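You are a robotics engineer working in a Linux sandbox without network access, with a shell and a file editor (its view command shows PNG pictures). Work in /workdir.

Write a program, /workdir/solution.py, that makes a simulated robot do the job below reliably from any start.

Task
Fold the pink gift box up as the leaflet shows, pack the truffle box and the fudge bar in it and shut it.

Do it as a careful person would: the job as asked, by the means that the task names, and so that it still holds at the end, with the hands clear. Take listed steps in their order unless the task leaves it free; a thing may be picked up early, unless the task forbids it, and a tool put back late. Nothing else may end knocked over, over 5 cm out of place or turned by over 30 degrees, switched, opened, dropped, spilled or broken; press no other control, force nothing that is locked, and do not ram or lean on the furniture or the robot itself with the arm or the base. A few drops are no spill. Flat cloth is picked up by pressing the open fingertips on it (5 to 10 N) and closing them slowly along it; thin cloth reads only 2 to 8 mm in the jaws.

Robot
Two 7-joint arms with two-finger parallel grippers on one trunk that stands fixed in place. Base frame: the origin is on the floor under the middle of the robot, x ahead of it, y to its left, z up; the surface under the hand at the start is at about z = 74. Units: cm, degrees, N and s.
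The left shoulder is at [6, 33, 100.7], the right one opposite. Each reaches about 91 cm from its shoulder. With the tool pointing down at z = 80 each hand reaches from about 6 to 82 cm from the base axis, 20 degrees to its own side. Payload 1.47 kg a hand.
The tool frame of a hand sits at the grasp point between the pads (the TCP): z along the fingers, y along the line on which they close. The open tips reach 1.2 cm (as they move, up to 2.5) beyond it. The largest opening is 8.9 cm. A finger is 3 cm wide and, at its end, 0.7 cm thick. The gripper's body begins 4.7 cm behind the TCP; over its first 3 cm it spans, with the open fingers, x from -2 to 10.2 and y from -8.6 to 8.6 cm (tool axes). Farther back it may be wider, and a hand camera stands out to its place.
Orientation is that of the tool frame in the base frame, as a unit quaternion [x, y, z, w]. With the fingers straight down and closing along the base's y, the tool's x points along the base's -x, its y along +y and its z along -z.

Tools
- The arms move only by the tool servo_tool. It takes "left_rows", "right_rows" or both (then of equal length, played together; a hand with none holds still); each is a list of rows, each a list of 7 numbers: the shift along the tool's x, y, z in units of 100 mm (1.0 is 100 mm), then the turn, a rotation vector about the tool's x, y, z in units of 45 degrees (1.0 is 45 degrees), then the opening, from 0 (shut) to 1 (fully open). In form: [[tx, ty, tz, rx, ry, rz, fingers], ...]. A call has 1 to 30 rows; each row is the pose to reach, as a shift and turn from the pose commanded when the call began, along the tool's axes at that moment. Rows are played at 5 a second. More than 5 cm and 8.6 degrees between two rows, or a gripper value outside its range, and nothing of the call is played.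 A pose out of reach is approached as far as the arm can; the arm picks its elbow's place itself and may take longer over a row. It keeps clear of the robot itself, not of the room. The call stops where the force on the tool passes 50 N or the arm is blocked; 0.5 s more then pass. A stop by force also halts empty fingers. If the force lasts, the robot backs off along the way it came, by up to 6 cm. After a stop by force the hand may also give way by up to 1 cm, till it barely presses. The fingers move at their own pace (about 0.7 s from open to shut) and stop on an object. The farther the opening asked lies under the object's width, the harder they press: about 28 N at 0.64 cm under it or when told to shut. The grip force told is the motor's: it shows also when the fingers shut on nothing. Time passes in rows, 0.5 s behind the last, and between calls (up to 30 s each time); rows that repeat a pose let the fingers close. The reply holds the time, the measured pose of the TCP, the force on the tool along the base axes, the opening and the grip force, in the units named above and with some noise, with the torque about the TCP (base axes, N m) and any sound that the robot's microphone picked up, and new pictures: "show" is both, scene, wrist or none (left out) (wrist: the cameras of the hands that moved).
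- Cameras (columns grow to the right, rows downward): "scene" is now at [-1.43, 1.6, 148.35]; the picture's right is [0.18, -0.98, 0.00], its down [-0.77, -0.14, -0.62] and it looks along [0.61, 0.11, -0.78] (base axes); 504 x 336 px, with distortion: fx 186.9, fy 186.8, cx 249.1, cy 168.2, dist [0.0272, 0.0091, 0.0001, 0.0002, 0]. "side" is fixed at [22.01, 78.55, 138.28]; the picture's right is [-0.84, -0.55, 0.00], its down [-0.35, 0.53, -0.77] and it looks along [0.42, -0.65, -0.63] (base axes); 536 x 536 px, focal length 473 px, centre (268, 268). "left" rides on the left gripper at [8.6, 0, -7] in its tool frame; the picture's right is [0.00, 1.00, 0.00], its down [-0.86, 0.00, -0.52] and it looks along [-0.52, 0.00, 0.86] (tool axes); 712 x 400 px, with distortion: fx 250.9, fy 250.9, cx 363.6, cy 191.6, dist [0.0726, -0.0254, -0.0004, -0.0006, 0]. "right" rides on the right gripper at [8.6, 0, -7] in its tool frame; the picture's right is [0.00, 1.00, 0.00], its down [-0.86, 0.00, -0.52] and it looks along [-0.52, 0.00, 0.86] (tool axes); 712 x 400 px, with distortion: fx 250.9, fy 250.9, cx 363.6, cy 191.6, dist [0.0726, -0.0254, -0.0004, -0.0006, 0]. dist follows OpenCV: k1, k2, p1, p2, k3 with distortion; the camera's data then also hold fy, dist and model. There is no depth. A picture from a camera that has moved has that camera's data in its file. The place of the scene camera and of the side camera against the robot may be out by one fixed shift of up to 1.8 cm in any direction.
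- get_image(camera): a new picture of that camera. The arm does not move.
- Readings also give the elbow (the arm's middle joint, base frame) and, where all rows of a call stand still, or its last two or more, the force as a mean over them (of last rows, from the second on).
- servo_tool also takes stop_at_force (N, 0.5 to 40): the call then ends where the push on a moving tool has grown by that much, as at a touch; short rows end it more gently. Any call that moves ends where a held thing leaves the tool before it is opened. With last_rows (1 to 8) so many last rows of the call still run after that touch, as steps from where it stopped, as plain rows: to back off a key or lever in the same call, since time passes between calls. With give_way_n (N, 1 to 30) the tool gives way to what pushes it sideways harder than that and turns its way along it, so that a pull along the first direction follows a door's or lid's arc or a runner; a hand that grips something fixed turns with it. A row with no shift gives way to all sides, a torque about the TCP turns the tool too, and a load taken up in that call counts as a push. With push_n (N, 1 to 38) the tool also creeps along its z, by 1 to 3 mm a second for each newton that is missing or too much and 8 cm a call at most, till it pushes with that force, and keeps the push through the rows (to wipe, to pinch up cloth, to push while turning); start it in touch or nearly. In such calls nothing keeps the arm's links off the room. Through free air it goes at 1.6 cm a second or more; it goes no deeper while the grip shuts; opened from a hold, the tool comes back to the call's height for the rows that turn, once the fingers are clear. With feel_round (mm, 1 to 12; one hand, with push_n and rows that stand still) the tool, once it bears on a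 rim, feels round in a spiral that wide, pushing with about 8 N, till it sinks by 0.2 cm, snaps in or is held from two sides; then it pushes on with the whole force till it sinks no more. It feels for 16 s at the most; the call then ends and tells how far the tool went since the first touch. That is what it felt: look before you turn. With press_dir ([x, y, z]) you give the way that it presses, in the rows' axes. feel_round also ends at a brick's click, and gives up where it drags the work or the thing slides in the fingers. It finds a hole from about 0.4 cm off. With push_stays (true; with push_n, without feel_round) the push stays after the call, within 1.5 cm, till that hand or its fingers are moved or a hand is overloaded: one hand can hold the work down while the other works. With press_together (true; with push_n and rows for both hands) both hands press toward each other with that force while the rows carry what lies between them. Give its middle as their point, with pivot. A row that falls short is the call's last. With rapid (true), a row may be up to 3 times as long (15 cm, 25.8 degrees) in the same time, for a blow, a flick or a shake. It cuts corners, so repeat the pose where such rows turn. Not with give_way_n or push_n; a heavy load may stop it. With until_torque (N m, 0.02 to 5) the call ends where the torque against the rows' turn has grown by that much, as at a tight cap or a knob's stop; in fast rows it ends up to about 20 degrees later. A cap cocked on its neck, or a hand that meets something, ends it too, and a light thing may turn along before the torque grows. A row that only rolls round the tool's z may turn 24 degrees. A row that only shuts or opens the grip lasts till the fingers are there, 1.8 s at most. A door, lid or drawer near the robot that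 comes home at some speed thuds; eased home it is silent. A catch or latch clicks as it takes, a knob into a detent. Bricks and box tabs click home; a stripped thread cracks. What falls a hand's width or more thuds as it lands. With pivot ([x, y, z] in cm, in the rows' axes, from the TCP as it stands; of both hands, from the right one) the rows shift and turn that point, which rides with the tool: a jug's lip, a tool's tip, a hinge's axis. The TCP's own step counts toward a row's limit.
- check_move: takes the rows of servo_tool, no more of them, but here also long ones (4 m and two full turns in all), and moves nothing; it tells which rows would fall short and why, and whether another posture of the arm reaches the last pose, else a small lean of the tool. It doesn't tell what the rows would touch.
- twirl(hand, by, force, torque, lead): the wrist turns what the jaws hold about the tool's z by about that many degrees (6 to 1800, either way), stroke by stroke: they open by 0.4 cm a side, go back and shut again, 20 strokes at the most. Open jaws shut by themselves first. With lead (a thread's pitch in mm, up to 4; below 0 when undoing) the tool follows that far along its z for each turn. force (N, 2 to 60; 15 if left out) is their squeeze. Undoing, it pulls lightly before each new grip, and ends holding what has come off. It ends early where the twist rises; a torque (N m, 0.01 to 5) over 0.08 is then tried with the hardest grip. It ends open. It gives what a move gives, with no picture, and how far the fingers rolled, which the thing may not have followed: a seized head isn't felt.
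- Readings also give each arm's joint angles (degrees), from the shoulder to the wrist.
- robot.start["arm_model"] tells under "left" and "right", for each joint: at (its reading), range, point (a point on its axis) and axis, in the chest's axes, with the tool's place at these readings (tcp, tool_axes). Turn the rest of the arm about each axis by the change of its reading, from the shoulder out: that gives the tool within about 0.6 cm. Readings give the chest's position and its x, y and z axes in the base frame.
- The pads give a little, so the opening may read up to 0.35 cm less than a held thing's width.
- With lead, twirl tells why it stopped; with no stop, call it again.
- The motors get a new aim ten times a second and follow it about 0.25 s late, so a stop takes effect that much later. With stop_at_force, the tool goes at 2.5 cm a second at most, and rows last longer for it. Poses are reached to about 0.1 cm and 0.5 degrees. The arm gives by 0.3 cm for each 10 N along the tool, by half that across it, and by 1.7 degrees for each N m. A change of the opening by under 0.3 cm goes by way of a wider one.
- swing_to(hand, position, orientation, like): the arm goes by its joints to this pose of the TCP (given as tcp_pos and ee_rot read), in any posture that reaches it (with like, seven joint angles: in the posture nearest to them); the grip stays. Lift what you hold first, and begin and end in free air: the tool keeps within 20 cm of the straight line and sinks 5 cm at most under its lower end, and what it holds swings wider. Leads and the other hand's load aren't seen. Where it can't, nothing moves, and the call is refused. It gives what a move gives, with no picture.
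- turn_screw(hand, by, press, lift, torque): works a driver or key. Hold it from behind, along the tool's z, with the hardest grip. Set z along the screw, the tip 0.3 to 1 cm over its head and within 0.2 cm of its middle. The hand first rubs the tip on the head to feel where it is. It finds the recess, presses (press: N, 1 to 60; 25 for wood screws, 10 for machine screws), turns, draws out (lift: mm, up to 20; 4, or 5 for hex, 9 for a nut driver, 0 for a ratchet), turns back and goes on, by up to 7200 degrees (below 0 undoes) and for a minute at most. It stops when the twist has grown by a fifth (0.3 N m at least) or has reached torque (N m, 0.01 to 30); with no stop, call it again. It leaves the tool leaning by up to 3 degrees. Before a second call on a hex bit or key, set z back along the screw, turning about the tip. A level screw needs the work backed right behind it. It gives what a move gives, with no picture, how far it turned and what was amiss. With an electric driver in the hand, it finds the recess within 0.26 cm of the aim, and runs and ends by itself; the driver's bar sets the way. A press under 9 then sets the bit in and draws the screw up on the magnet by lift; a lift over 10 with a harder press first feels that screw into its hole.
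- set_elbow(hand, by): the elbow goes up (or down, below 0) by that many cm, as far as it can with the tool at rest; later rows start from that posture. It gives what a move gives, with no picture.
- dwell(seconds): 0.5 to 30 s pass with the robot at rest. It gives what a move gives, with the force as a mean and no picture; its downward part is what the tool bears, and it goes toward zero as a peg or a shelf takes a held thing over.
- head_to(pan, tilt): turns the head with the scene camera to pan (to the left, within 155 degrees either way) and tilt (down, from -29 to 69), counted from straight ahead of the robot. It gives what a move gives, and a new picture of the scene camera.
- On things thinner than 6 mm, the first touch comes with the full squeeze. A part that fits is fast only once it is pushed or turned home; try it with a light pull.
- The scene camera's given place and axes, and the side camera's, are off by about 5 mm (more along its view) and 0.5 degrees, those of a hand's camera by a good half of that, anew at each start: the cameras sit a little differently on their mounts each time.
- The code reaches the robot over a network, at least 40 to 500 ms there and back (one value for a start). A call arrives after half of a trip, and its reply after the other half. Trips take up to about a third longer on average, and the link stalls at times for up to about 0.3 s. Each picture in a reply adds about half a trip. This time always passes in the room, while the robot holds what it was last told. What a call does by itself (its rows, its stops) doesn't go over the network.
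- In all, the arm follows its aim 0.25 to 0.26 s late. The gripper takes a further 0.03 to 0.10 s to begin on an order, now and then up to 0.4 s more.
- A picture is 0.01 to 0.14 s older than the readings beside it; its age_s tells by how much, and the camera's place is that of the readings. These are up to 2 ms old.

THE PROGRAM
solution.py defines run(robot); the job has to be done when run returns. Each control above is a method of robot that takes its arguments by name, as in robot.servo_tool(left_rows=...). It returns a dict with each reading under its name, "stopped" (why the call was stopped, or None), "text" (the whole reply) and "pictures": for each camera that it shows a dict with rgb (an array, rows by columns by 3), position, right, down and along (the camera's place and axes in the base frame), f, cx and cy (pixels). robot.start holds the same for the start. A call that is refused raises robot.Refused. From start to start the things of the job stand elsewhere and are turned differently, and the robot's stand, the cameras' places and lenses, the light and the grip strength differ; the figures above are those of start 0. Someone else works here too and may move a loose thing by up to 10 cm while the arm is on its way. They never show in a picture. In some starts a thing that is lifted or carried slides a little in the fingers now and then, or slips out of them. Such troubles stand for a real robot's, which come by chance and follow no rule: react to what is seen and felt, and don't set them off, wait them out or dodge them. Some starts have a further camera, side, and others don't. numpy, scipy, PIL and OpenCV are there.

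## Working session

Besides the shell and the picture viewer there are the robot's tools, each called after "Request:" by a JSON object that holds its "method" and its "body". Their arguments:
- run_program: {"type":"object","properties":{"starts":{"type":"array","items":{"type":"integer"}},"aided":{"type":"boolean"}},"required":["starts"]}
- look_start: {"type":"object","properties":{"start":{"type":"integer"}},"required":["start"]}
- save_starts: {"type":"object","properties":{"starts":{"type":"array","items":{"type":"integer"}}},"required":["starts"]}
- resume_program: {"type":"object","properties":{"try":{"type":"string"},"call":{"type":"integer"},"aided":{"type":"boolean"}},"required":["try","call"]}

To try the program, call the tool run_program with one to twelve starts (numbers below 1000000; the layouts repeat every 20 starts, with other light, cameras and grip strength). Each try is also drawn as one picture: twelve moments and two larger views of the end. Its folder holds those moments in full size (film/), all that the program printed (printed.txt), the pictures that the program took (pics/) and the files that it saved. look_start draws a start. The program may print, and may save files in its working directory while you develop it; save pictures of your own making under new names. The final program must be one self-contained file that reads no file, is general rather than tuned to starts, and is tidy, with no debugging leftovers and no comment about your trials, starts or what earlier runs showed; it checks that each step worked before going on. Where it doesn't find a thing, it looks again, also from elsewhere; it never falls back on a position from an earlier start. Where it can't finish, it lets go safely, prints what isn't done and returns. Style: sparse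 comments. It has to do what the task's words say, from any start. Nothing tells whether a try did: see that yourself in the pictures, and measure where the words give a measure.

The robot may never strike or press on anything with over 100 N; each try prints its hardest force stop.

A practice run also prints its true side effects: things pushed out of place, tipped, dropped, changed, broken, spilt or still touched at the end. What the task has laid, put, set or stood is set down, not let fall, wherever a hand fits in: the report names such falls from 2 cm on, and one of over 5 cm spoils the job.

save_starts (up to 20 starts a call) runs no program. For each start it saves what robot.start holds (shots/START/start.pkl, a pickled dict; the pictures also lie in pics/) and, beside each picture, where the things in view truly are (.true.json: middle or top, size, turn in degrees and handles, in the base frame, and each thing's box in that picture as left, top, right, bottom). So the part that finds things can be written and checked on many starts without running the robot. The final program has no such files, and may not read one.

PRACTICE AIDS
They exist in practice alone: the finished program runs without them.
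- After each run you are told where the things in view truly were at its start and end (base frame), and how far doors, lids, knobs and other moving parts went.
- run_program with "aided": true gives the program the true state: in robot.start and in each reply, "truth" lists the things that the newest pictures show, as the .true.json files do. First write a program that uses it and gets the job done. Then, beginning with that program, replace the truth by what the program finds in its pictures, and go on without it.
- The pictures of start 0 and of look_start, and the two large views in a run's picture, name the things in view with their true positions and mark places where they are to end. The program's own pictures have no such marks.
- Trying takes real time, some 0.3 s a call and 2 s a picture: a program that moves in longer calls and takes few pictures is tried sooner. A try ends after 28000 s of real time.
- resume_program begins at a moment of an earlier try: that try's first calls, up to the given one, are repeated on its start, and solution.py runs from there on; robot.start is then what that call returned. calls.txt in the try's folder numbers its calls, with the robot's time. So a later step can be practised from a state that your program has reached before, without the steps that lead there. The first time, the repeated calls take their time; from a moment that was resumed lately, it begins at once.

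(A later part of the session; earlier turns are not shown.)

View /workdir/pics/chk179.png

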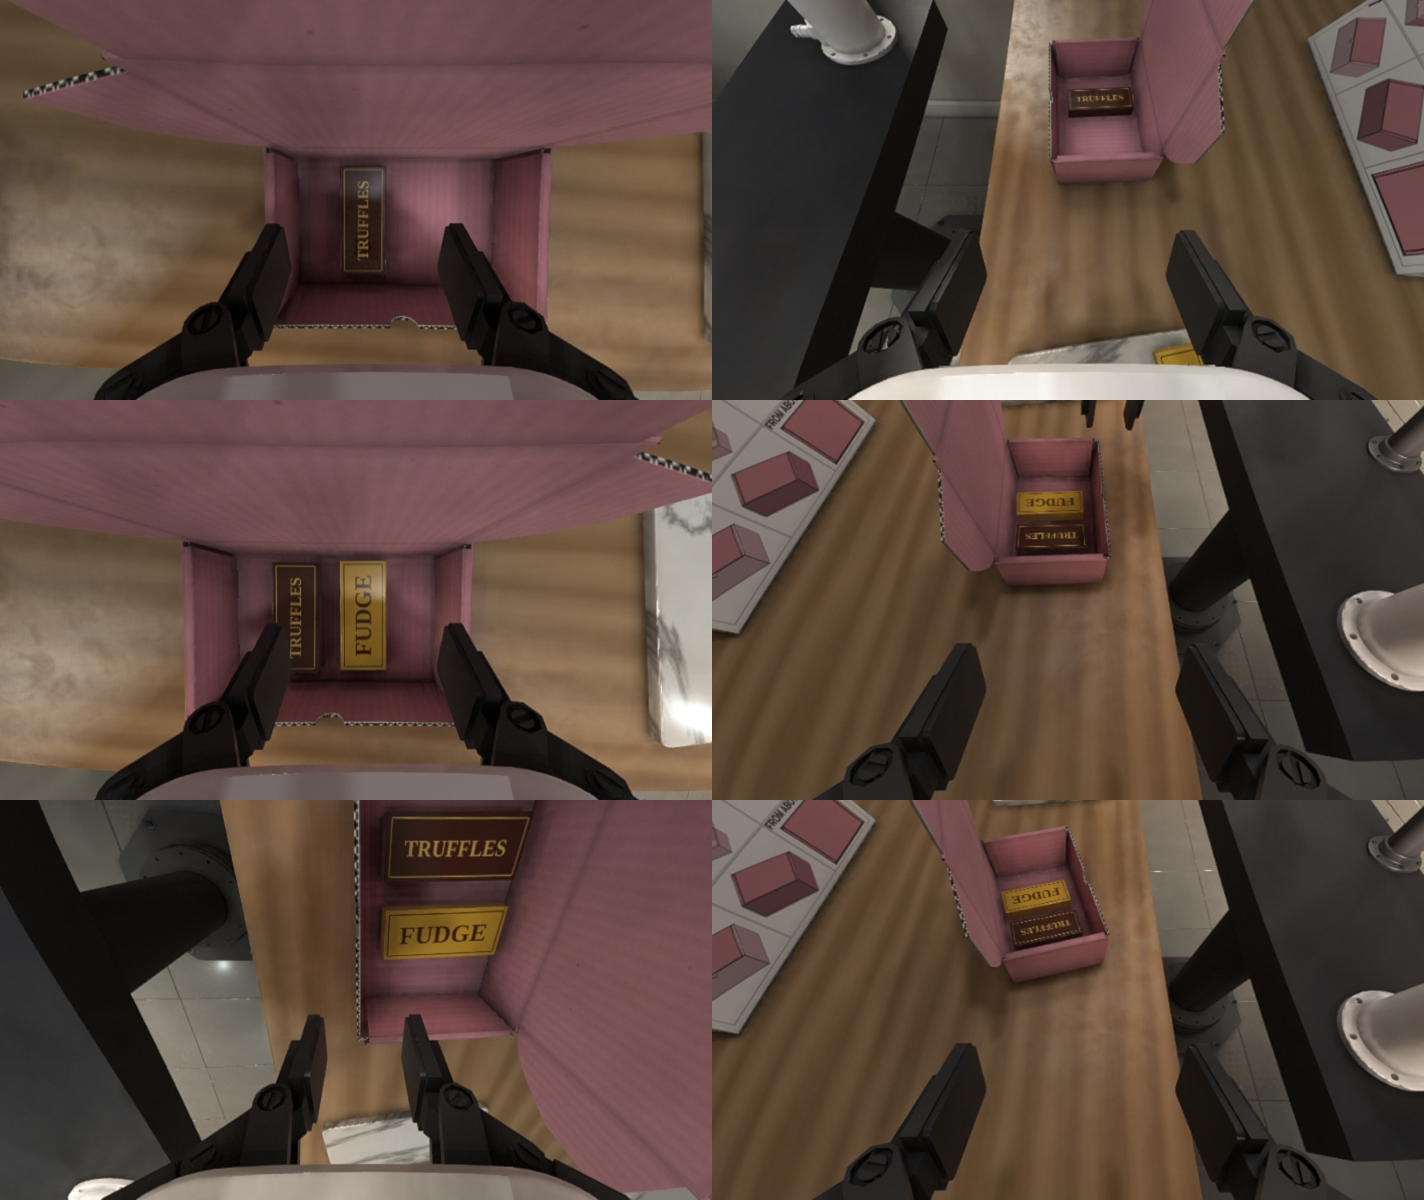

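Request:
{"method": "run_program", "body": {"starts": [180,185,187,189,190,191,193,194,196,197]}}

```text
start 180: the program ran to its end; ended at 822 s after 397 calls; force stops 0; side effects: none; picture: runs/080_start180/film.png
truly, at the start (base frame, cm): pink gift box middle [53.9, 31.4, 74.1], turned -119.0 degrees; truffle box middle [66.0, -7.1, 76.1], turned 136.0 degrees; pink gift box inside top [54.2, 31.2, 74.3], turned -119.0 degrees; fudge bar middle [58.9, -15.5, 76.1], turned 143.0 degrees; pink gift box front wall middle [45.3, 36.2, 74.1], turned to 0.0 degrees (shut 90.0, open 0.0); pink gift box left front ear middle [52.0, 47.9, 74.1], turned to -0.0 degrees (shut 90.0, open 0.0); pink gift box left outer wall middle [60.7, 43.6, 74.1], turned to 0.0 degrees (shut 90.0, open 0.0); pink gift box left wall top middle [62.4, 46.7, 74.1], turned to 0.0 degrees (shut 90.0, open 0.0); green napkin middle [73.7, -78.5, 76.1], its own corners [[79.0, -79.2, 74.1], [75.8, -88.6, 75.1], [68.7, -83.6, 74.9], [72.6, -66.3, 74.0]], 21% lying open; pink gift box left inner wall middle [64.1, 49.7, 74.1], turned to 0.0 degrees (shut 90.0, open 0.0); pink gift box right front ear middle [38.9, 24.3, 74.1], turned to -0.0 degrees (shut 90.0, open 0.0); pink gift box back wall middle [62.4, 26.6, 74.1], turned to -0.0 degrees (shut 90.0, open 0.0); pink gift box left back ear middle [68.9, 38.5, 74.1], turned to 0.0 degrees (shut 90.0, open 0.0); pink gift box right outer wall middle [47.0, 19.2, 74.1], turned to 0.0 degrees (shut 90.0, open 0.0); pink gift box right wall top middle [45.4, 16.1, 74.1], turned to 0.0 degrees (shut 90.0, open 0.0); pink gift box right back ear middle [55.7, 14.9, 74.1], turned to 0.0 degrees (shut 90.0, open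 0.0)
truly, at the end (base frame, cm): pink gift box middle [51.5, 12.7, 74.1], turned -75.0 degrees; truffle box middle [50.7, 16.0, 75.2], turned -165.0 degrees; pink gift box inside top [51.9, 12.8, 74.3], turned -75.0 degrees; fudge bar middle [52.6, 9.8, 75.2], turned -164.0 degrees; pink gift box left wall top middle [48.7, 22.9, 80.5], turned to 79.0 degrees (shut 90.0, open 0.0); pink gift box right wall top middle [54.3, 2.6, 80.5], turned to 80.8 degrees (shut 90.0, open 0.0); pink gift box right front ear middle [50.6, 1.6, 77.3], turned to 89.6 degrees (shut 90.0, open 0.0); pink gift box left outer wall middle [48.6, 23.2, 77.3], turned to 89.7 degrees (shut 90.0, open 0.0); pink gift box left back ear middle [52.1, 23.8, 77.1], turned to 89.6 degrees (shut 90.0, open 0.0); pink gift box left lid wing middle [48.8, 22.1, 77.9], turned to 89.0 degrees (shut 90.0, open 0.0); pink gift box left inner wall middle [48.8, 22.5, 77.5], turned to 100.2 degrees (shut 90.0, open 0.0); pink gift box right outer wall middle [54.4, 2.3, 77.3], turned to 89.6 degrees (shut 90.0, open 0.0); pink gift box right lid wing middle [54.0, 3.3, 77.9], turned to 89.0 degrees (shut 90.0, open 0.0); pink gift box left front ear middle [45.0, 21.9, 77.3], turned to 89.6 degrees (shut 90.0, open 0.0); pink gift box right inner wall middle [54.2, 3.0, 77.5], turned to 98.4 degrees (shut 90.0, open 0.0); marble slab middle [62.5, -11.3, 74.6], turned 139.0 degrees
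truly, parts that move: pink gift box front wall turns from 90 (shut) to 0 (open) degrees: 0 at the start, 0 to 155.4 on the way, 87.3 at the end; pink gift box left front ear turns from 90 (shut) to 0 (open) degrees: -0 at the start, -57.8 to 163.2 on the way, 89.6 at the end; pink gift box left outer wall turns from 90 (shut) to 0 (open) degrees: 0 at the start, -1.6 to 90.6 on the way, 89.7 at the end; pink gift box left wall top turns from 90 (shut) to 0 (open) degrees: 0 at the start, -0.3 to 90.5 on the way, 79 at the end; pink gift box left inner wall turns from 90 (shut) to 0 (open) degrees: 0 at the start, 0 to 109.3 on the way, 100.2 at the end; pink gift box right front ear turns from 90 (shut) to 0 (open) degrees: -0 at the start, -57.8 to 165.5 on the way, 89.6 at the end; pink gift box back wall turns from 90 (shut) to 0 (open) degrees: -0 at the start, -0 to 135.8 on the way, 91.2 at the end; pink gift box left back ear turns from 90 (shut) to 0 (open) degrees: 0 at the start, -1.7 to 135 on the way, 89.6 at the end
The box is folded, packed and shut.

start 185: the program ran to its end; ended at 692 s after 356 calls; force stops 0; side effects: none; picture: runs/080_start185/film.png
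truly, at the start (base frame, cm): pink gift box middle [58.2, 23.1, 74.1], turned -92.0 degrees; truffle box middle [50.2, -12.4, 76.1], turned 165.0 degrees; pink gift box inside top [58.6, 23.1, 74.3], turned -92.0 degrees; fudge bar middle [48.0, -23.2, 76.1], turned 172.0 degrees; marble slab middle [49.1, -17.8, 74.6], turned 168.0 degrees; pink gift box right inner wall middle [57.5, 2.2, 74.1], turned to 0.0 degrees (shut 90.0, open 0.0); pink gift box front wall middle [48.4, 23.4, 74.1], turned to 0.0 degrees (shut 90.0, open 0.0); pink gift box right wall top middle [57.6, 5.6, 74.1], turned to 0.0 degrees (shut 90.0, open 0.0); pink gift box right front ear middle [48.1, 10.0, 74.1], turned to -0.0 degrees (shut 90.0, open 0.0); pink gift box right outer wall middle [57.7, 9.1, 74.1], turned to 0.0 degrees (shut 90.0, open 0.0); pink gift box left front ear middle [49.0, 36.9, 74.1], turned to -0.0 degrees (shut 90.0, open 0.0); pink gift box left outer wall middle [58.7, 37.1, 74.1], turned to 0.0 degrees (shut 90.0, open 0.0); pink gift box right back ear middle [67.4, 9.3, 74.1], turned to 0.0 degrees (shut 90.0, open 0.0); pink gift box left wall top middle [58.8, 40.6, 74.1], turned to 0.0 degrees (shut 90.0, open 0.0); pink gift box back wall middle [68.0, 22.8, 74.1], turned to -0.0 degrees (shut 90.0, open 0.0); pink gift box left inner wall middle [58.9, 44.0, 74.1], turned to 0.0 degrees (shut 90.0, open 0.0)
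truly, at the end (base frame, cm): pink gift box middle [51.4, 13.4, 74.1], turned -75.0 degrees; truffle box middle [51.4, 16.7, 75.2], turned 15.0 degrees; pink gift box inside top [51.8, 13.5, 74.3], turned -75.0 degrees; fudge bar middle [52.7, 10.6, 75.2], turned 15.0 degrees; marble slab middle [49.1, -17.8, 74.6], turned 168.0 degrees; pink gift box left wall top middle [48.8, 23.5, 80.5], turned to 79.7 degrees (shut 90.0, open 0.0); pink gift box right wall top middle [54.1, 3.2, 80.5], turned to 81.0 degrees (shut 90.0, open 0.0); pink gift box right front ear middle [50.4, 2.2, 77.3], turned to 89.6 degrees (shut 90.0, open 0.0); pink gift box left outer wall middle [48.7, 23.9, 77.3], turned to 89.6 degrees (shut 90.0, open 0.0); pink gift box left back ear middle [52.2, 24.4, 77.1], turned to 89.6 degrees (shut 90.0, open 0.0); pink gift box left lid wing middle [48.9, 22.8, 77.9], turned to 89.1 degrees (shut 90.0, open 0.0); pink gift box left inner wall middle [48.9, 23.2, 77.5], turned to 99.5 degrees (shut 90.0, open 0.0); pink gift box right outer wall middle [54.2, 2.9, 77.3], turned to 89.6 degrees (shut 90.0, open 0.0); pink gift box left front ear middle [45.1, 22.6, 77.3], turned to 89.6 degrees (shut 90.0, open 0.0); pink gift box right lid wing middle [53.9, 3.9, 77.9], turned to 89.0 degrees (shut 90.0, open 0.0); pink gift box right inner wall middle [54.0, 3.6, 77.5], turned to 98.3 degrees (shut 90.0, open 0.0)
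truly, parts that move: pink gift box right inner wall turns from 90 (shut) to 0 (open) degrees: 0 at the start, 0 to 110.2 on the way, 98.3 at the end; pink gift box front wall turns from 90 (shut) to 0 (open) degrees: 0 at the start, 0 to 156.9 on the way, 86.6 at the end; pink gift box right wall top turns from 90 (shut) to 0 (open) degrees: 0 at the start, -0.2 to 95.5 on the way, 81 at the end; pink gift box right front ear turns from 90 (shut) to 0 (open) degrees: -0 at the start, -63.3 to 164.5 on the way, 89.6 at the end; pink gift box right outer wall turns from 90 (shut) to 0 (open) degrees: 0 at the start, 0 to 90.7 on the way, 89.6 at the end; pink gift box left front ear turns from 90 (shut) to 0 (open) degrees: -0 at the start, -63.3 to 165 on the way, 89.6 at the end; pink gift box left outer wall turns from 90 (shut) to 0 (open) degrees: 0 at the start, -1.1 to 90.4 on the way, 89.6 at the end; pink gift box right back ear turns from 90 (shut) to 0 (open) degrees: 0 at the start, -2.1 to 137 on the way, 89.6 at the end
The box is folded, packed and shut.

start 187: the program ran to its end; ended at 720 s after 378 calls; force stops 0; side effects: none; picture: runs/080_start187/film.png
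truly, at the start (base frame, cm): pink gift box middle [48.2, 17.1, 74.1], turned -87.0 degrees; truffle box middle [61.8, -11.3, 76.1], turned 131.0 degrees; pink gift box inside top [48.6, 17.2, 74.3], turned -87.0 degrees; fudge bar middle [54.0, -19.0, 76.1], turned 138.0 degrees; pink gift box front wall middle [38.4, 16.6, 74.1], turned to 0.0 degrees (shut 90.0, open 0.0); pink gift box left front ear middle [37.7, 30.0, 74.1], turned to -0.0 degrees (shut 90.0, open 0.0); pink gift box left outer wall middle [47.4, 31.1, 74.1], turned to 0.0 degrees (shut 90.0, open 0.0); pink gift box left wall top middle [47.2, 34.6, 74.1], turned to 0.0 degrees (shut 90.0, open 0.0); pink gift box left inner wall middle [47.0, 38.0, 74.1], turned to 0.0 degrees (shut 90.0, open 0.0); marble slab middle [57.9, -15.2, 74.6], turned 135.0 degrees; pink gift box back wall middle [58.0, 17.7, 74.1], turned to -0.0 degrees (shut 90.0, open 0.0); pink gift box left back ear middle [57.1, 31.2, 74.1], turned to 0.0 degrees (shut 90.0, open 0.0); pink gift box right inner wall middle [49.5, -3.7, 74.1], turned to 0.0 degrees (shut 90.0, open 0.0); pink gift box right front ear middle [39.4, 3.1, 74.1], turned to -0.0 degrees (shut 90.0, open 0.0); pink gift box right outer wall middle [49.0, 3.2, 74.1], turned to 0.0 degrees (shut 90.0, open 0.0); pink gift box right wall top middle [49.3, -0.3, 74.1], turned to 0.0 degrees (shut 90.0, open 0.0)
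truly, at the end (base frame, cm): pink gift box middle [51.3, 12.6, 74.1], turned -74.0 degrees; truffle box middle [50.7, 15.7, 75.2], turned -164.0 degrees; pink gift box inside top [51.7, 12.7, 74.3], turned -74.0 degrees; fudge bar middle [53.0, 9.8, 75.2], turned 16.0 degrees; pink gift box left wall top middle [48.4, 22.7, 80.5], turned to 80.3 degrees (shut 90.0, open 0.0); pink gift box right wall top middle [54.2, 2.5, 80.5], turned to 80.5 degrees (shut 90.0, open 0.0); marble slab middle [57.9, -15.2, 74.6], turned 135.0 degrees; pink gift box right front ear middle [50.6, 1.4, 77.3], turned to 89.6 degrees (shut 90.0, open 0.0); pink gift box left outer wall middle [48.3, 23.0, 77.3], turned to 89.6 degrees (shut 90.0, open 0.0); pink gift box left back ear middle [51.9, 23.7, 77.1], turned to 89.6 degrees (shut 90.0, open 0.0); pink gift box left lid wing middle [48.6, 21.9, 77.9], turned to 89.0 degrees (shut 90.0, open 0.0); pink gift box left inner wall middle [48.5, 22.3, 77.5], turned to 99.0 degrees (shut 90.0, open 0.0); pink gift box right outer wall middle [54.3, 2.2, 77.3], turned to 89.6 degrees (shut 90.0, open 0.0); pink gift box left front ear middle [44.8, 21.6, 77.3], turned to 89.6 degrees (shut 90.0, open 0.0); pink gift box right lid wing middle [54.0, 3.2, 77.9], turned to 89.0 degrees (shut 90.0, open 0.0); pink gift box right inner wall middle [54.1, 2.8, 77.5], turned to 98.8 degrees (shut 90.0, open 0.0)
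truly, parts that move: pink gift box front wall turns from 90 (shut) to 0 (open) degrees: 0 at the start, 0 to 155.7 on the way, 87.3 at the end; pink gift box left front ear turns from 90 (shut) to 0 (open) degrees: -0 at the start, -59.3 to 166.7 on the way, 89.6 at the end; pink gift box left outer wall turns from 90 (shut) to 0 (open) degrees: 0 at the start, -0.9 to 90.5 on the way, 89.6 at the end; pink gift box left wall top turns from 90 (shut) to 0 (open) degrees: 0 at the start, -0.3 to 91.9 on the way, 80.3 at the end; pink gift box left inner wall turns from 90 (shut) to 0 (open) degrees: 0 at the start, 0 to 109.6 on the way, 99 at the end; pink gift box back wall turns from 90 (shut) to 0 (open) degrees: -0 at the start, -0 to 136.6 on the way, 91.2 at the end; pink gift box left back ear turns from 90 (shut) to 0 (open) degrees: 0 at the start, -2.4 to 137.3 on the way, 89.6 at the end; pink gift box right inner wall turns from 90 (shut) to 0 (open) degrees: 0 at the start, 0 to 110.2 on the way, 98.8 at the end
The box is folded, packed and shut.

start 189: the program ran to its end; ended at 772 s after 369 calls; force stops 0; side effects: none; picture: runs/080_start189/film.png
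truly, at the start (base frame, cm): pink gift box middle [56.9, 33.1, 74.1], turned -53.0 degrees; truffle box middle [55.3, -14.2, 76.1], turned 3.0 degrees; pink gift box inside top [57.3, 33.3, 74.3], turned -53.0 degrees; fudge bar middle [54.1, -3.3, 76.1], turned 10.0 degrees; pink gift box left outer wall middle [48.5, 44.2, 74.1], turned to 0.0 degrees (shut 90.0, open 0.0); pink gift box left wall top middle [46.4, 47.0, 74.1], turned to 0.0 degrees (shut 90.0, open 0.0); pink gift box left inner wall middle [44.3, 49.7, 74.1], turned to 0.0 degrees (shut 90.0, open 0.0); pink gift box left front ear middle [41.1, 38.0, 74.1], turned to -0.0 degrees (shut 90.0, open 0.0); pink gift box left back ear middle [56.5, 49.7, 74.1], turned to 0.0 degrees (shut 90.0, open 0.0); pink gift box front wall middle [49.2, 27.2, 74.1], turned to 0.0 degrees (shut 90.0, open 0.0); pink gift box back wall middle [64.8, 39.0, 74.1], turned to -0.0 degrees (shut 90.0, open 0.0); marble slab middle [54.7, -8.8, 74.6], turned 6.0 degrees; pink gift box left lid wing middle [65.3, 54.5, 74.1], turned to 0.0 degrees (shut 90.0, open 0.0); pink gift box lid middle [72.4, 44.8, 74.1], turned to 0.0 degrees (shut 90.0, open 0.0); pink gift box right front ear middle [57.4, 16.5, 74.1], turned to -0.0 degrees (shut 90.0, open 0.0); pink gift box right outer wall middle [65.4, 21.9, 74.1], turned to 0.0 degrees (shut 90.0, open 0.0)
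truly, at the end (base frame, cm): pink gift box middle [53.0, 17.1, 74.1], turned -79.0 degrees; truffle box middle [53.0, 20.3, 75.2], turned 11.0 degrees; pink gift box inside top [53.4, 17.2, 74.3], turned -79.0 degrees; fudge bar middle [54.3, 14.1, 75.2], turned 11.0 degrees; marble slab middle [54.7, -8.8, 74.6], turned 6.0 degrees; pink gift box left wall top middle [51.0, 27.4, 80.5], turned to 79.8 degrees (shut 90.0, open 0.0); pink gift box right wall top middle [55.1, 6.8, 80.5], turned to 81.1 degrees (shut 90.0, open 0.0); pink gift box right front ear middle [51.3, 6.1, 77.3], turned to 89.6 degrees (shut 90.0, open 0.0); pink gift box left outer wall middle [51.0, 27.8, 77.3], turned to 89.6 degrees (shut 90.0, open 0.0); pink gift box left lid wing middle [51.1, 26.7, 77.9], turned to 89.1 degrees (shut 90.0, open 0.0); pink gift box left inner wall middle [51.1, 27.1, 77.5], turned to 99.4 degrees (shut 90.0, open 0.0); pink gift box right outer wall middle [55.1, 6.5, 77.3], turned to 89.6 degrees (shut 90.0, open 0.0); pink gift box left back ear middle [54.6, 28.1, 77.1], turned to 89.6 degrees (shut 90.0, open 0.0); pink gift box right lid wing middle [54.9, 7.5, 77.9], turned to 89.0 degrees (shut 90.0, open 0.0); pink gift box right inner wall middle [55.0, 7.2, 77.5], turned to 98.3 degrees (shut 90.0, open 0.0); pink gift box left front ear middle [47.3, 26.7, 77.3], turned to 89.6 degrees (shut 90.0, open 0.0)
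truly, parts that move: pink gift box left outer wall turns from 90 (shut) to 0 (open) degrees: 0 at the start, -1.4 to 90.4 on the way, 89.6 at the end; pink gift box left wall top turns from 90 (shut) to 0 (open) degrees: 0 at the start, -0.2 to 91.6 on the way, 79.8 at the end; pink gift box left inner wall turns from 90 (shut) to 0 (open) degrees: 0 at the start, 0 to 109.9 on the way, 99.4 at the end; pink gift box left front ear turns from 90 (shut) to 0 (open) degrees: -0 at the start, -50.7 to 167.8 on the way, 89.6 at the end; pink gift box left back ear turns from 90 (shut) to 0 (open) degrees: 0 at the start, -1.9 to 136.9 on the way, 89.6 at the end; pink gift box front wall turns from 90 (shut) to 0 (open) degrees: 0 at the start, 0 to 153.4 on the way, 87 at the end; pink gift box back wall turns from 90 (shut) to 0 (open) degrees: -0 at the start, -0 to 136.1 on the way, 91.1 at the end; pink gift box left lid wing turns from 90 (shut) to 0 (open) degrees: 0 at the start, 0 to 89.8 on the way, 89.1 at the end
The box is folded, packed and shut.

start 190: the program ran to its end; ended at 682 s after 370 calls; force stops 0; side effects: none; picture: runs/080_start190/film.png
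truly, at the start (base frame, cm): pink gift box middle [53.9, 19.5, 74.1], turned -84.0 degrees; truffle box middle [61.2, -20.2, 76.1], turned 81.0 degrees; pink gift box inside top [54.2, 19.6, 74.3], turned -84.0 degrees; fudge bar middle [50.2, -19.0, 76.1], turned 87.0 degrees; pink gift box front wall middle [44.1, 18.5, 74.1], turned to 0.0 degrees (shut 90.0, open 0.0); pink gift box right front ear middle [45.7, 5.1, 74.1], turned to -0.0 degrees (shut 90.0, open 0.0); pink gift box left front ear middle [42.8, 31.9, 74.1], turned to -0.0 degrees (shut 90.0, open 0.0); pink gift box right outer wall middle [55.3, 5.6, 74.1], turned to 0.0 degrees (shut 90.0, open 0.0); pink gift box left outer wall middle [52.4, 33.4, 74.1], turned to 0.0 degrees (shut 90.0, open 0.0); pink gift box right wall top middle [55.7, 2.1, 74.1], turned to 0.0 degrees (shut 90.0, open 0.0); pink gift box back wall middle [63.6, 20.6, 74.1], turned to -0.0 degrees (shut 90.0, open 0.0); pink gift box left wall top middle [52.0, 36.9, 74.1], turned to 0.0 degrees (shut 90.0, open 0.0); pink gift box right inner wall middle [56.1, -1.3, 74.1], turned to 0.0 degrees (shut 90.0, open 0.0); pink gift box left inner wall middle [51.6, 40.3, 74.1], turned to 0.0 degrees (shut 90.0, open 0.0); pink gift box right back ear middle [64.9, 7.2, 74.1], turned to 0.0 degrees (shut 90.0, open 0.0); pink gift box left back ear middle [62.0, 34.0, 74.1], turned to 0.0 degrees (shut 90.0, open 0.0)
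truly, at the end (base frame, cm): pink gift box middle [51.4, 13.0, 74.1], turned -75.0 degrees; truffle box middle [50.8, 16.2, 75.2], turned 15.0 degrees; pink gift box inside top [51.8, 13.1, 74.3], turned -75.0 degrees; fudge bar middle [52.4, 10.1, 75.2], turned -164.0 degrees; pink gift box left wall top middle [48.7, 23.1, 80.5], turned to 79.9 degrees (shut 90.0, open 0.0); pink gift box right wall top middle [54.1, 2.8, 80.5], turned to 80.0 degrees (shut 90.0, open 0.0); marble slab middle [55.7, -19.6, 74.6], turned 84.0 degrees; pink gift box right front ear middle [50.5, 1.8, 77.3], turned to 89.6 degrees (shut 90.0, open 0.0); pink gift box left outer wall middle [48.6, 23.4, 77.3], turned to 89.6 degrees (shut 90.0, open 0.0); pink gift box left back ear middle [52.2, 24.0, 77.1], turned to 89.6 degrees (shut 90.0, open 0.0); pink gift box left lid wing middle [48.8, 22.4, 77.9], turned to 89.0 degrees (shut 90.0, open 0.0); pink gift box left inner wall middle [48.8, 22.8, 77.5], turned to 99.4 degrees (shut 90.0, open 0.0); pink gift box right outer wall middle [54.2, 2.5, 77.3], turned to 89.6 degrees (shut 90.0, open 0.0); pink gift box right lid wing middle [53.9, 3.5, 77.9], turned to 89.0 degrees (shut 90.0, open 0.0); pink gift box left front ear middle [45.0, 22.1, 77.3], turned to 89.6 degrees (shut 90.0, open 0.0); pink gift box right inner wall middle [54.0, 3.2, 77.5], turned to 99.3 degrees (shut 90.0, open 0.0)
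truly, parts that move: pink gift box front wall turns from 90 (shut) to 0 (open) degrees: 0 at the start, 0 to 154 on the way, 87.5 at the end; pink gift box right front ear turns from 90 (shut) to 0 (open) degrees: -0 at the start, -53.1 to 164.1 on the way, 89.6 at the end; pink gift box left front ear turns from 90 (shut) to 0 (open) degrees: -0 at the start, -53.1 to 167.3 on the way, 89.6 at the end; pink gift box right outer wall turns from 90 (shut) to 0 (open) degrees: 0 at the start, 0 to 90.4 on the way, 89.6 at the end; pink gift box left outer wall turns from 90 (shut) to 0 (open) degrees: 0 at the start, -1.7 to 90.6 on the way, 89.6 at the end; pink gift box right wall top turns from 90 (shut) to 0 (open) degrees: 0 at the start, -0.2 to 83.7 on the way, 80 at the end; pink gift box back wall turns from 90 (shut) to 0 (open) degrees: -0 at the start, -0 to 136.6 on the way, 91.2 at the end; pink gift box left wall top turns from 90 (shut) to 0 (open) degrees: 0 at the start, -0.2 to 91.6 on the way, 79.9 at the end
The box is folded, packed and shut.

start 191: the program ran to its end; ended at 641 s after 344 calls; force stops 0; side effects: none; picture: runs/080_start191/film.png
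truly, at the start (base frame, cm): pink gift box middle [48.2, 10.4, 74.1], turned -4.0 degrees; truffle box middle [60.8, -27.7, 76.1], turned 5.0 degrees; pink gift box inside top [48.3, 10.8, 74.3], turned -4.0 degrees; fudge bar middle [59.3, -16.9, 76.1], turned 11.0 degrees; pink gift box back wall middle [48.9, 20.1, 74.1], turned to -0.0 degrees (shut 90.0, open 0.0); pink gift box left back ear middle [35.5, 20.9, 74.1], turned to 0.0 degrees (shut 90.0, open 0.0); pink gift box left outer wall middle [34.3, 11.3, 74.1], turned to -0.0 degrees (shut 90.0, open 0.0); pink gift box left wall top middle [30.8, 11.6, 74.1], turned to -0.0 degrees (shut 90.0, open 0.0); pink gift box lid middle [49.6, 29.8, 74.1], turned to 0.0 degrees (shut 90.0, open 0.0); pink gift box left lid wing middle [37.6, 30.7, 74.1], turned to 0.0 degrees (shut 90.0, open 0.0); pink gift box front wall middle [47.6, 0.6, 74.1], turned to 0.0 degrees (shut 90.0, open 0.0); pink gift box left inner wall middle [27.4, 11.8, 74.1], turned to -0.0 degrees (shut 90.0, open 0.0); pink gift box left front ear middle [34.1, 1.6, 74.1], turned to -0.0 degrees (shut 90.0, open 0.0); pink gift box right back ear middle [62.4, 19.1, 74.1], turned to 0.0 degrees (shut 90.0, open 0.0); pink gift box right outer wall middle [62.2, 9.4, 74.1], turned to 0.0 degrees (shut 90.0, open 0.0); marble slab middle [60.1, -22.3, 74.6], turned 8.0 degrees
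truly, at the end (base frame, cm): pink gift box middle [51.7, 13.1, 74.1], turned -74.0 degrees; truffle box middle [50.7, 16.5, 75.2], turned 16.0 degrees; pink gift box inside top [52.1, 13.2, 74.3], turned -74.0 degrees; fudge bar middle [52.5, 10.3, 75.2], turned 16.0 degrees; pink gift box left wall top middle [48.9, 23.3, 80.4], turned to 92.3 degrees (shut 90.0, open 0.0); pink gift box right wall top middle [54.5, 3.0, 80.4], turned to 92.3 degrees (shut 90.0, open 0.0); pink gift box left outer wall middle [48.8, 23.6, 77.3], turned to 89.6 degrees (shut 90.0, open 0.0); pink gift box left back ear middle [52.3, 24.2, 77.1], turned to 89.6 degrees (shut 90.0, open 0.0); pink gift box left lid wing middle [49.0, 22.5, 77.9], turned to 89.0 degrees (shut 90.0, open 0.0); pink gift box left inner wall middle [49.0, 22.9, 77.3], turned to 87.1 degrees (shut 90.0, open 0.0); pink gift box right outer wall middle [54.6, 2.7, 77.3], turned to 89.6 degrees (shut 90.0, open 0.0); pink gift box right lid wing middle [54.3, 3.7, 77.9], turned to 88.9 degrees (shut 90.0, open 0.0); pink gift box right inner wall middle [54.4, 3.4, 77.3], turned to 87.1 degrees (shut 90.0, open 0.0); pink gift box left front ear middle [45.2, 22.3, 77.3], turned to 89.6 degrees (shut 90.0, open 0.0); marble slab middle [60.1, -22.3, 74.6], turned 8.0 degrees; pink gift box right back ear middle [58.0, 4.0, 77.1], turned to 89.6 degrees (shut 90.0, open 0.0)
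truly, parts that move: pink gift box back wall turns from 90 (shut) to 0 (open) degrees: -0 at the start, -0 to 136.3 on the way, 91.2 at the end; pink gift box left back ear turns from 90 (shut) to 0 (open) degrees: 0 at the start, -2.1 to 138.8 on the way, 89.6 at the end; pink gift box left outer wall turns from 90 (shut) to 0 (open) degrees: -0 at the start, -0.5 to 90.4 on the way, 89.6 at the end; pink gift box left wall top turns from 90 (shut) to 0 (open) degrees: -0 at the start, -0.3 to 92.4 on the way, 92.3 at the end; pink gift box lid turns from 90 (shut) to 0 (open) degrees: 0 at the start, -0.2 to 90.8 on the way, 90.8 at the end; pink gift box left lid wing turns from 90 (shut) to 0 (open) degrees: 0 at the start, -0.4 to 89.3 on the way, 89 at the end; pink gift box front wall turns from 90 (shut) to 0 (open) degrees: 0 at the start, 0 to 159.1 on the way, 87.6 at the end; pink gift box left inner wall turns from 90 (shut) to 0 (open) degrees: -0 at the start, -0 to 109.6 on the way, 87.1 at the end
The box is folded, packed and shut.

start 193: the program ran to its end; ended at 766 s after 338 calls; force stops 0; side effects: none; picture: runs/080_start193/film.png
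truly, at the start (base frame, cm): pink gift box middle [44.9, 22.1, 74.1], turned -9.0 degrees; truffle box middle [49.7, -10.6, 76.1], turned 126.0 degrees; pink gift box inside top [45.0, 22.5, 74.3], turned -9.0 degrees; fudge bar middle [41.2, -17.6, 76.1], turned 132.0 degrees; pink gift box back wall middle [46.4, 31.8, 74.1], turned to -0.0 degrees (shut 90.0, open 0.0); pink gift box lid middle [47.8, 41.3, 74.1], turned to 0.0 degrees (shut 90.0, open 0.0); pink gift box left back ear middle [33.0, 33.6, 74.1], turned to 0.0 degrees (shut 90.0, open 0.0); pink gift box left lid wing middle [35.9, 43.3, 74.1], turned to 0.0 degrees (shut 90.0, open 0.0); marble slab middle [45.5, -14.1, 74.6], turned 129.0 degrees; pink gift box right back ear middle [59.7, 29.6, 74.1], turned to 0.0 degrees (shut 90.0, open 0.0); pink gift box left outer wall middle [31.1, 24.2, 74.1], turned to 0.0 degrees (shut 90.0, open 0.0); pink gift box right lid wing middle [59.8, 39.7, 74.1], turned to 0.0 degrees (shut 90.0, open 0.0); pink gift box tuck flap middle [49.2, 50.5, 74.1], turned to -0.0 degrees (shut 90.0, open 0.0); pink gift box left wall top middle [27.6, 24.7, 74.1], turned to 0.0 degrees (shut 90.0, open 0.0); pink gift box right outer wall middle [58.8, 20.0, 74.1], turned to 0.0 degrees (shut 90.0, open 0.0); pink gift box front wall middle [43.5, 12.4, 74.1], turned to 0.0 degrees (shut 90.0, open 0.0)
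truly, at the end (base frame, cm): pink gift box middle [51.3, 13.0, 74.1], turned -75.0 degrees; truffle box middle [50.9, 16.1, 75.2], turned 15.0 degrees; fudge bar middle [52.5, 10.0, 75.2], turned 15.0 degrees; marble slab middle [45.5, -14.1, 74.6], turned 129.0 degrees; pink gift box left wall top middle [48.5, 23.1, 80.5], turned to 80.2 degrees (shut 90.0, open 0.0); pink gift box right wall top middle [54.1, 2.9, 80.5], turned to 81.6 degrees (shut 90.0, open 0.0); pink gift box left outer wall middle [48.4, 23.5, 77.3], turned to 89.6 degrees (shut 90.0, open 0.0); pink gift box left back ear middle [52.0, 24.1, 77.1], turned to 89.6 degrees (shut 90.0, open 0.0); pink gift box left lid wing middle [48.7, 22.4, 77.9], turned to 89.0 degrees (shut 90.0, open 0.0); pink gift box left inner wall middle [48.6, 22.8, 77.5], turned to 99.0 degrees (shut 90.0, open 0.0); pink gift box right outer wall middle [54.2, 2.5, 77.3], turned to 89.6 degrees (shut 90.0, open 0.0); pink gift box left front ear middle [44.8, 22.1, 77.3], turned to 89.6 degrees (shut 90.0, open 0.0); pink gift box right lid wing middle [53.8, 3.6, 77.9], turned to 89.0 degrees (shut 90.0, open 0.0); pink gift box right inner wall middle [54.0, 3.2, 77.4], turned to 97.7 degrees (shut 90.0, open 0.0); pink gift box right back ear middle [57.5, 3.8, 77.1], turned to 89.6 degrees (shut 90.0, open 0.0); pink gift box lid middle [51.3, 13.0, 80.2], turned to 90.9 degrees (shut 90.0, open 0.0)
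truly, parts that move: pink gift box back wall turns from 90 (shut) to 0 (open) degrees: -0 at the start, -0 to 136.2 on the way, 91.1 at the end; pink gift box lid turns from 90 (shut) to 0 (open) degrees: 0 at the start, -1.2 to 90.9 on the way, 90.9 at the end; pink gift box left back ear turns from 90 (shut) to 0 (open) degrees: 0 at the start, -2 to 138.1 on the way, 89.6 at the end; pink gift box left lid wing turns from 90 (shut) to 0 (open) degrees: 0 at the start, -0.2 to 89.3 on the way, 89 at the end; pink gift box right back ear turns from 90 (shut) to 0 (open) degrees: 0 at the start, -2 to 132.8 on the way, 89.6 at the end; pink gift box left outer wall turns from 90 (shut) to 0 (open) degrees: 0 at the start, -0.7 to 90.5 on the way, 89.6 at the end; pink gift box right lid wing turns from 90 (shut) to 0 (open) degrees: 0 at the start, 0 to 89 on the way, 89 at the end; pink gift box tuck flap turns from 90 (shut) to 0 (open) degrees: -0 at the start, -0 to 97.9 on the way, 88.6 at the end
The box is folded, packed and shut.

start 194: the program ran to its end; ended at 856 s after 386 calls; force stops 0; side effects: none; picture: runs/080_start194/film.png
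truly, at the start (base frame, cm): pink gift box middle [46.5, 26.8, 74.1], turned -115.0 degrees; truffle box middle [48.3, -12.8, 76.1], turned 172.0 degrees; pink gift box inside top [46.8, 26.6, 74.3], turned -115.0 degrees; fudge bar middle [47.3, -23.8, 76.1], turned 178.0 degrees; marble slab middle [47.8, -18.3, 74.6], turned 175.0 degrees; pink gift box right inner wall middle [37.7, 7.8, 74.1], turned to 0.0 degrees (shut 90.0, open 0.0); pink gift box right back ear middle [49.6, 10.5, 74.1], turned to 0.0 degrees (shut 90.0, open 0.0); pink gift box right wall top middle [39.2, 10.9, 74.1], turned to 0.0 degrees (shut 90.0, open 0.0); pink gift box right lid wing middle [59.2, 7.6, 74.1], turned to 0.0 degrees (shut 90.0, open 0.0); pink gift box right outer wall middle [40.6, 14.1, 74.1], turned to 0.0 degrees (shut 90.0, open 0.0); pink gift box right front ear middle [32.0, 18.6, 74.1], turned to -0.0 degrees (shut 90.0, open 0.0); pink gift box left front ear middle [43.3, 43.1, 74.1], turned to -0.0 degrees (shut 90.0, open 0.0); pink gift box back wall middle [55.4, 22.7, 74.1], turned to -0.0 degrees (shut 90.0, open 0.0); pink gift box lid middle [64.1, 18.6, 74.1], turned to 0.0 degrees (shut 90.0, open 0.0); pink gift box tuck flap middle [72.6, 14.8, 74.1], turned to -0.0 degrees (shut 90.0, open 0.0); pink gift box left inner wall middle [55.2, 45.8, 74.1], turned to 0.0 degrees (shut 90.0, open 0.0)
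truly, at the end (base frame, cm): pink gift box middle [51.4, 13.3, 74.1], turned -74.0 degrees; truffle box middle [51.4, 16.4, 75.2], turned 16.0 degrees; pink gift box inside top [51.8, 13.4, 74.3], turned -74.0 degrees; fudge bar middle [52.7, 10.2, 75.2], turned -164.0 degrees; pink gift box left wall top middle [48.5, 23.4, 80.5], turned to 80.2 degrees (shut 90.0, open 0.0); marble slab middle [47.8, -18.3, 74.6], turned 175.0 degrees; pink gift box right wall top middle [54.3, 3.1, 80.5], turned to 83.3 degrees (shut 90.0, open 0.0); pink gift box right front ear middle [50.6, 2.1, 77.3], turned to 89.6 degrees (shut 90.0, open 0.0); pink gift box left outer wall middle [48.4, 23.7, 77.3], turned to 89.6 degrees (shut 90.0, open 0.0); pink gift box left back ear middle [52.0, 24.4, 77.1], turned to 89.6 degrees (shut 90.0, open 0.0); pink gift box left lid wing middle [48.7, 22.6, 77.9], turned to 89.0 degrees (shut 90.0, open 0.0); pink gift box left inner wall middle [48.6, 23.0, 77.5], turned to 99.1 degrees (shut 90.0, open 0.0); pink gift box right outer wall middle [54.4, 2.8, 77.3], turned to 89.6 degrees (shut 90.0, open 0.0); pink gift box left front ear middle [44.9, 22.3, 77.3], turned to 89.6 degrees (shut 90.0, open 0.0); pink gift box right lid wing middle [54.0, 3.9, 77.9], turned to 89.0 degrees (shut 90.0, open 0.0); pink gift box right inner wall middle [54.2, 3.5, 77.4], turned to 96.0 degrees (shut 90.0, open 0.0)
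truly, parts that move: pink gift box right inner wall turns from 90 (shut) to 0 (open) degrees: 0 at the start, 0 to 109.6 on the way, 96 at the end; pink gift box right back ear turns from 90 (shut) to 0 (open) degrees: 0 at the start, -2.2 to 133.7 on the way, 89.6 at the end; pink gift box right wall top turns from 90 (shut) to 0 (open) degrees: 0 at the start, -0.1 to 98.9 on the way, 83.3 at the end; pink gift box right lid wing turns from 90 (shut) to 0 (open) degrees: 0 at the start, 0 to 89 on the way, 89 at the end; pink gift box right outer wall turns from 90 (shut) to 0 (open) degrees: 0 at the start, 0 to 90.5 on the way, 89.6 at the end; pink gift box right front ear turns from 90 (shut) to 0 (open) degrees: -0 at the start, -64.8 to 165.3 on the way, 89.6 at the end; pink gift box left front ear turns from 90 (shut) to 0 (open) degrees: -0 at the start, -64.8 to 164.4 on the way, 89.6 at the end; pink gift box back wall turns from 90 (shut) to 0 (open) degrees: -0 at the start, -0 to 136.3 on the way, 91.2 at the end
The box is folded, packed and shut.

start 196: the program ran to its end; ended at 726 s after 389 calls; force stops 0; side effects: none; picture: runs/080_start196/film.png
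truly, at the start (base frame, cm): pink gift box middle [39.5, 12.0, 74.1], turned -55.0 degrees; truffle box middle [55.5, -29.9, 76.1], turned 146.0 degrees; pink gift box inside top [39.8, 12.2, 74.3], turned -55.0 degrees; fudge bar middle [49.8, -39.3, 76.1], turned 152.0 degrees; marble slab middle [52.7, -34.6, 74.6], turned 149.0 degrees; pink gift box back wall middle [47.5, 17.7, 74.1], turned to -0.0 degrees (shut 90.0, open 0.0); pink gift box right back ear middle [55.2, 6.6, 74.1], turned to 0.0 degrees (shut 90.0, open 0.0); pink gift box right outer wall middle [47.6, 0.6, 74.1], turned to 0.0 degrees (shut 90.0, open 0.0); pink gift box front wall middle [31.5, 6.4, 74.1], turned to 0.0 degrees (shut 90.0, open 0.0); pink gift box lid middle [55.4, 23.3, 74.1], turned to 0.0 degrees (shut 90.0, open 0.0); pink gift box right wall top middle [49.6, -2.3, 74.1], turned to 0.0 degrees (shut 90.0, open 0.0); pink gift box left back ear middle [39.6, 28.6, 74.1], turned to 0.0 degrees (shut 90.0, open 0.0); pink gift box left outer wall middle [31.4, 23.4, 74.1], turned to 0.0 degrees (shut 90.0, open 0.0); pink gift box right lid wing middle [62.5, 13.5, 74.1], turned to 0.0 degrees (shut 90.0, open 0.0); pink gift box right front ear middle [39.4, -4.6, 74.1], turned to -0.0 degrees (shut 90.0, open 0.0); pink gift box right inner wall middle [51.6, -5.1, 74.1], turned to 0.0 degrees (shut 90.0, open 0.0)
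truly, at the end (base frame, cm): pink gift box middle [51.7, 12.9, 74.1], turned -74.0 degrees; truffle box middle [51.2, 16.0, 75.2], turned 17.0 degrees; fudge bar middle [52.3, 9.9, 75.2], turned -164.0 degrees; pink gift box left wall top middle [48.8, 23.0, 80.5], turned to 80.5 degrees (shut 90.0, open 0.0); pink gift box right wall top middle [54.6, 2.8, 80.5], turned to 81.0 degrees (shut 90.0, open 0.0); pink gift box right front ear middle [50.9, 1.8, 77.3], turned to 89.6 degrees (shut 90.0, open 0.0); pink gift box left outer wall middle [48.7, 23.3, 77.3], turned to 89.6 degrees (shut 90.0, open 0.0); pink gift box left back ear middle [52.3, 24.0, 77.1], turned to 89.6 degrees (shut 90.0, open 0.0); pink gift box left lid wing middle [49.0, 22.3, 77.9], turned to 89.0 degrees (shut 90.0, open 0.0); pink gift box left inner wall middle [48.9, 22.7, 77.5], turned to 98.7 degrees (shut 90.0, open 0.0); pink gift box right outer wall middle [54.7, 2.5, 77.3], turned to 89.6 degrees (shut 90.0, open 0.0); pink gift box right lid wing middle [54.3, 3.5, 77.9], turned to 89.0 degrees (shut 90.0, open 0.0); pink gift box left front ear middle [45.1, 22.0, 77.3], turned to 89.6 degrees (shut 90.0, open 0.0); pink gift box right inner wall middle [54.5, 3.2, 77.5], turned to 98.3 degrees (shut 90.0, open 0.0); pink gift box right back ear middle [58.1, 3.8, 77.1], turned to 89.6 degrees (shut 90.0, open 0.0); pink gift box front wall middle [45.1, 11.0, 77.3], turned to 86.7 degrees (shut 90.0, open 0.0)
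truly, parts that move: pink gift box back wall turns from 90 (shut) to 0 (open) degrees: -0 at the start, -0 to 136.1 on the way, 91.2 at the end; pink gift box right back ear turns from 90 (shut) to 0 (open) degrees: 0 at the start, -1.9 to 134.4 on the way, 89.6 at the end; pink gift box right outer wall turns from 90 (shut) to 0 (open) degrees: 0 at the start, 0 to 90.8 on the way, 89.6 at the end; pink gift box front wall turns from 90 (shut) to 0 (open) degrees: 0 at the start, 0 to 158.5 on the way, 86.7 at the end; pink gift box lid turns from 90 (shut) to 0 (open) degrees: 0 at the start, -0.7 to 90.9 on the way, 90.8 at the end; pink gift box right wall top turns from 90 (shut) to 0 (open) degrees: 0 at the start, 0 to 98.3 on the way, 81 at the end; pink gift box left back ear turns from 90 (shut) to 0 (open) degrees: 0 at the start, -1.9 to 140.1 on the way, 89.6 at the end; pink gift box left outer wall turns from 90 (shut) to 0 (open) degrees: 0 at the start, -0.6 to 90.6 on the way, 89.6 at the end
packing the fudge bar: the fudge bar could not be carried to the box
The box is folded, packed and shut.

start 197: the program ran to its end; ended at 701 s after 353 calls; force stops 0; side effects: none; picture: runs/080_start197/film.png
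truly, at the start (base frame, cm): pink gift box middle [51.3, 15.0, 74.1], turned 9.0 degrees; truffle box middle [47.3, -14.4, 76.1], turned -72.0 degrees; pink gift box inside top [51.2, 15.4, 74.3], turned 9.0 degrees; fudge bar middle [57.6, -10.5, 76.1], turned -66.0 degrees; marble slab middle [52.5, -12.5, 74.6], turned -69.0 degrees; pink gift box left outer wall middle [37.4, 12.9, 74.1], turned to 0.0 degrees (shut 90.0, open 0.0); pink gift box left back ear middle [36.5, 22.5, 74.1], turned to 0.0 degrees (shut 90.0, open 0.0); pink gift box back wall middle [49.8, 24.7, 74.1], turned to -0.0 degrees (shut 90.0, open 0.0); pink gift box left wall top middle [34.0, 12.3, 74.1], turned to 0.0 degrees (shut 90.0, open 0.0); pink gift box left inner wall middle [30.6, 11.8, 74.1], turned to 0.0 degrees (shut 90.0, open 0.0); pink gift box left front ear middle [39.4, 3.4, 74.1], turned to -0.0 degrees (shut 90.0, open 0.0); pink gift box front wall middle [52.8, 5.3, 74.1], turned to 0.0 degrees (shut 90.0, open 0.0); pink gift box left lid wing middle [36.3, 32.5, 74.1], turned to 0.0 degrees (shut 90.0, open 0.0); pink gift box lid middle [48.3, 34.2, 74.1], turned to 0.0 degrees (shut 90.0, open 0.0); pink gift box right outer wall middle [65.1, 17.1, 74.1], turned to 0.0 degrees (shut 90.0, open 0.0); pink gift box right back ear middle [63.1, 26.6, 74.1], turned to 0.0 degrees (shut 90.0, open 0.0)
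truly, at the end (base frame, cm): pink gift box middle [52.8, 15.2, 74.1], turned -75.0 degrees; truffle box middle [51.6, 18.4, 75.2], turned 15.0 degrees; pink gift box inside top [53.1, 15.3, 74.3], turned -75.0 degrees; fudge bar middle [53.4, 12.3, 75.2], turned 15.0 degrees; marble slab middle [52.5, -12.5, 74.6], turned -69.0 degrees; pink gift box left wall top middle [50.0, 25.4, 80.5], turned to 79.4 degrees (shut 90.0, open 0.0); pink gift box right wall top middle [55.5, 5.1, 80.5], turned to 81.4 degrees (shut 90.0, open 0.0); pink gift box right front ear middle [51.9, 4.1, 77.3], turned to 89.6 degrees (shut 90.0, open 0.0); pink gift box left outer wall middle [49.9, 25.7, 77.3], turned to 89.7 degrees (shut 90.0, open 0.0); pink gift box left back ear middle [53.5, 26.3, 77.1], turned to 89.6 degrees (shut 90.0, open 0.0); pink gift box left lid wing middle [50.2, 24.6, 77.9], turned to 89.0 degrees (shut 90.0, open 0.0); pink gift box left inner wall middle [50.1, 25.0, 77.5], turned to 99.9 degrees (shut 90.0, open 0.0); pink gift box right outer wall middle [55.6, 4.8, 77.3], turned to 89.6 degrees (shut 90.0, open 0.0); pink gift box left front ear middle [46.3, 24.4, 77.3], turned to 89.6 degrees (shut 90.0, open 0.0); pink gift box right lid wing middle [55.3, 5.8, 77.9], turned to 89.0 degrees (shut 90.0, open 0.0); pink gift box right inner wall middle [55.4, 5.4, 77.4], turned to 97.9 degrees (shut 90.0, open 0.0)
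truly, parts that move: pink gift box left outer wall turns from 90 (shut) to 0 (open) degrees: 0 at the start, -0.7 to 90.4 on the way, 89.7 at the end; pink gift box left back ear turns from 90 (shut) to 0 (open) degrees: 0 at the start, -2 to 136.9 on the way, 89.6 at the end; pink gift box back wall turns from 90 (shut) to 0 (open) degrees: -0 at the start, -0 to 136.1 on the way, 91.2 at the end; pink gift box left wall top turns from 90 (shut) to 0 (open) degrees: 0 at the start, -0.3 to 90.7 on the way, 79.4 at the end; pink gift box left inner wall turns from 90 (shut) to 0 (open) degrees: 0 at the start, 0 to 109.5 on the way, 99.9 at the end; pink gift box left front ear turns from 90 (shut) to 0 (open) degrees: -0 at the start, -69.4 to 165.1 on the way, 89.6 at the end; pink gift box front wall turns from 90 (shut) to 0 (open) degrees: 0 at the start, 0 to 158.7 on the way, 87.4 at the end; pink gift box left lid wing turns from 90 (shut) to 0 (open) degrees: 0 at the start, -0.2 to 90 on the way, 89 at the end
The box is folded, packed and shut.
```

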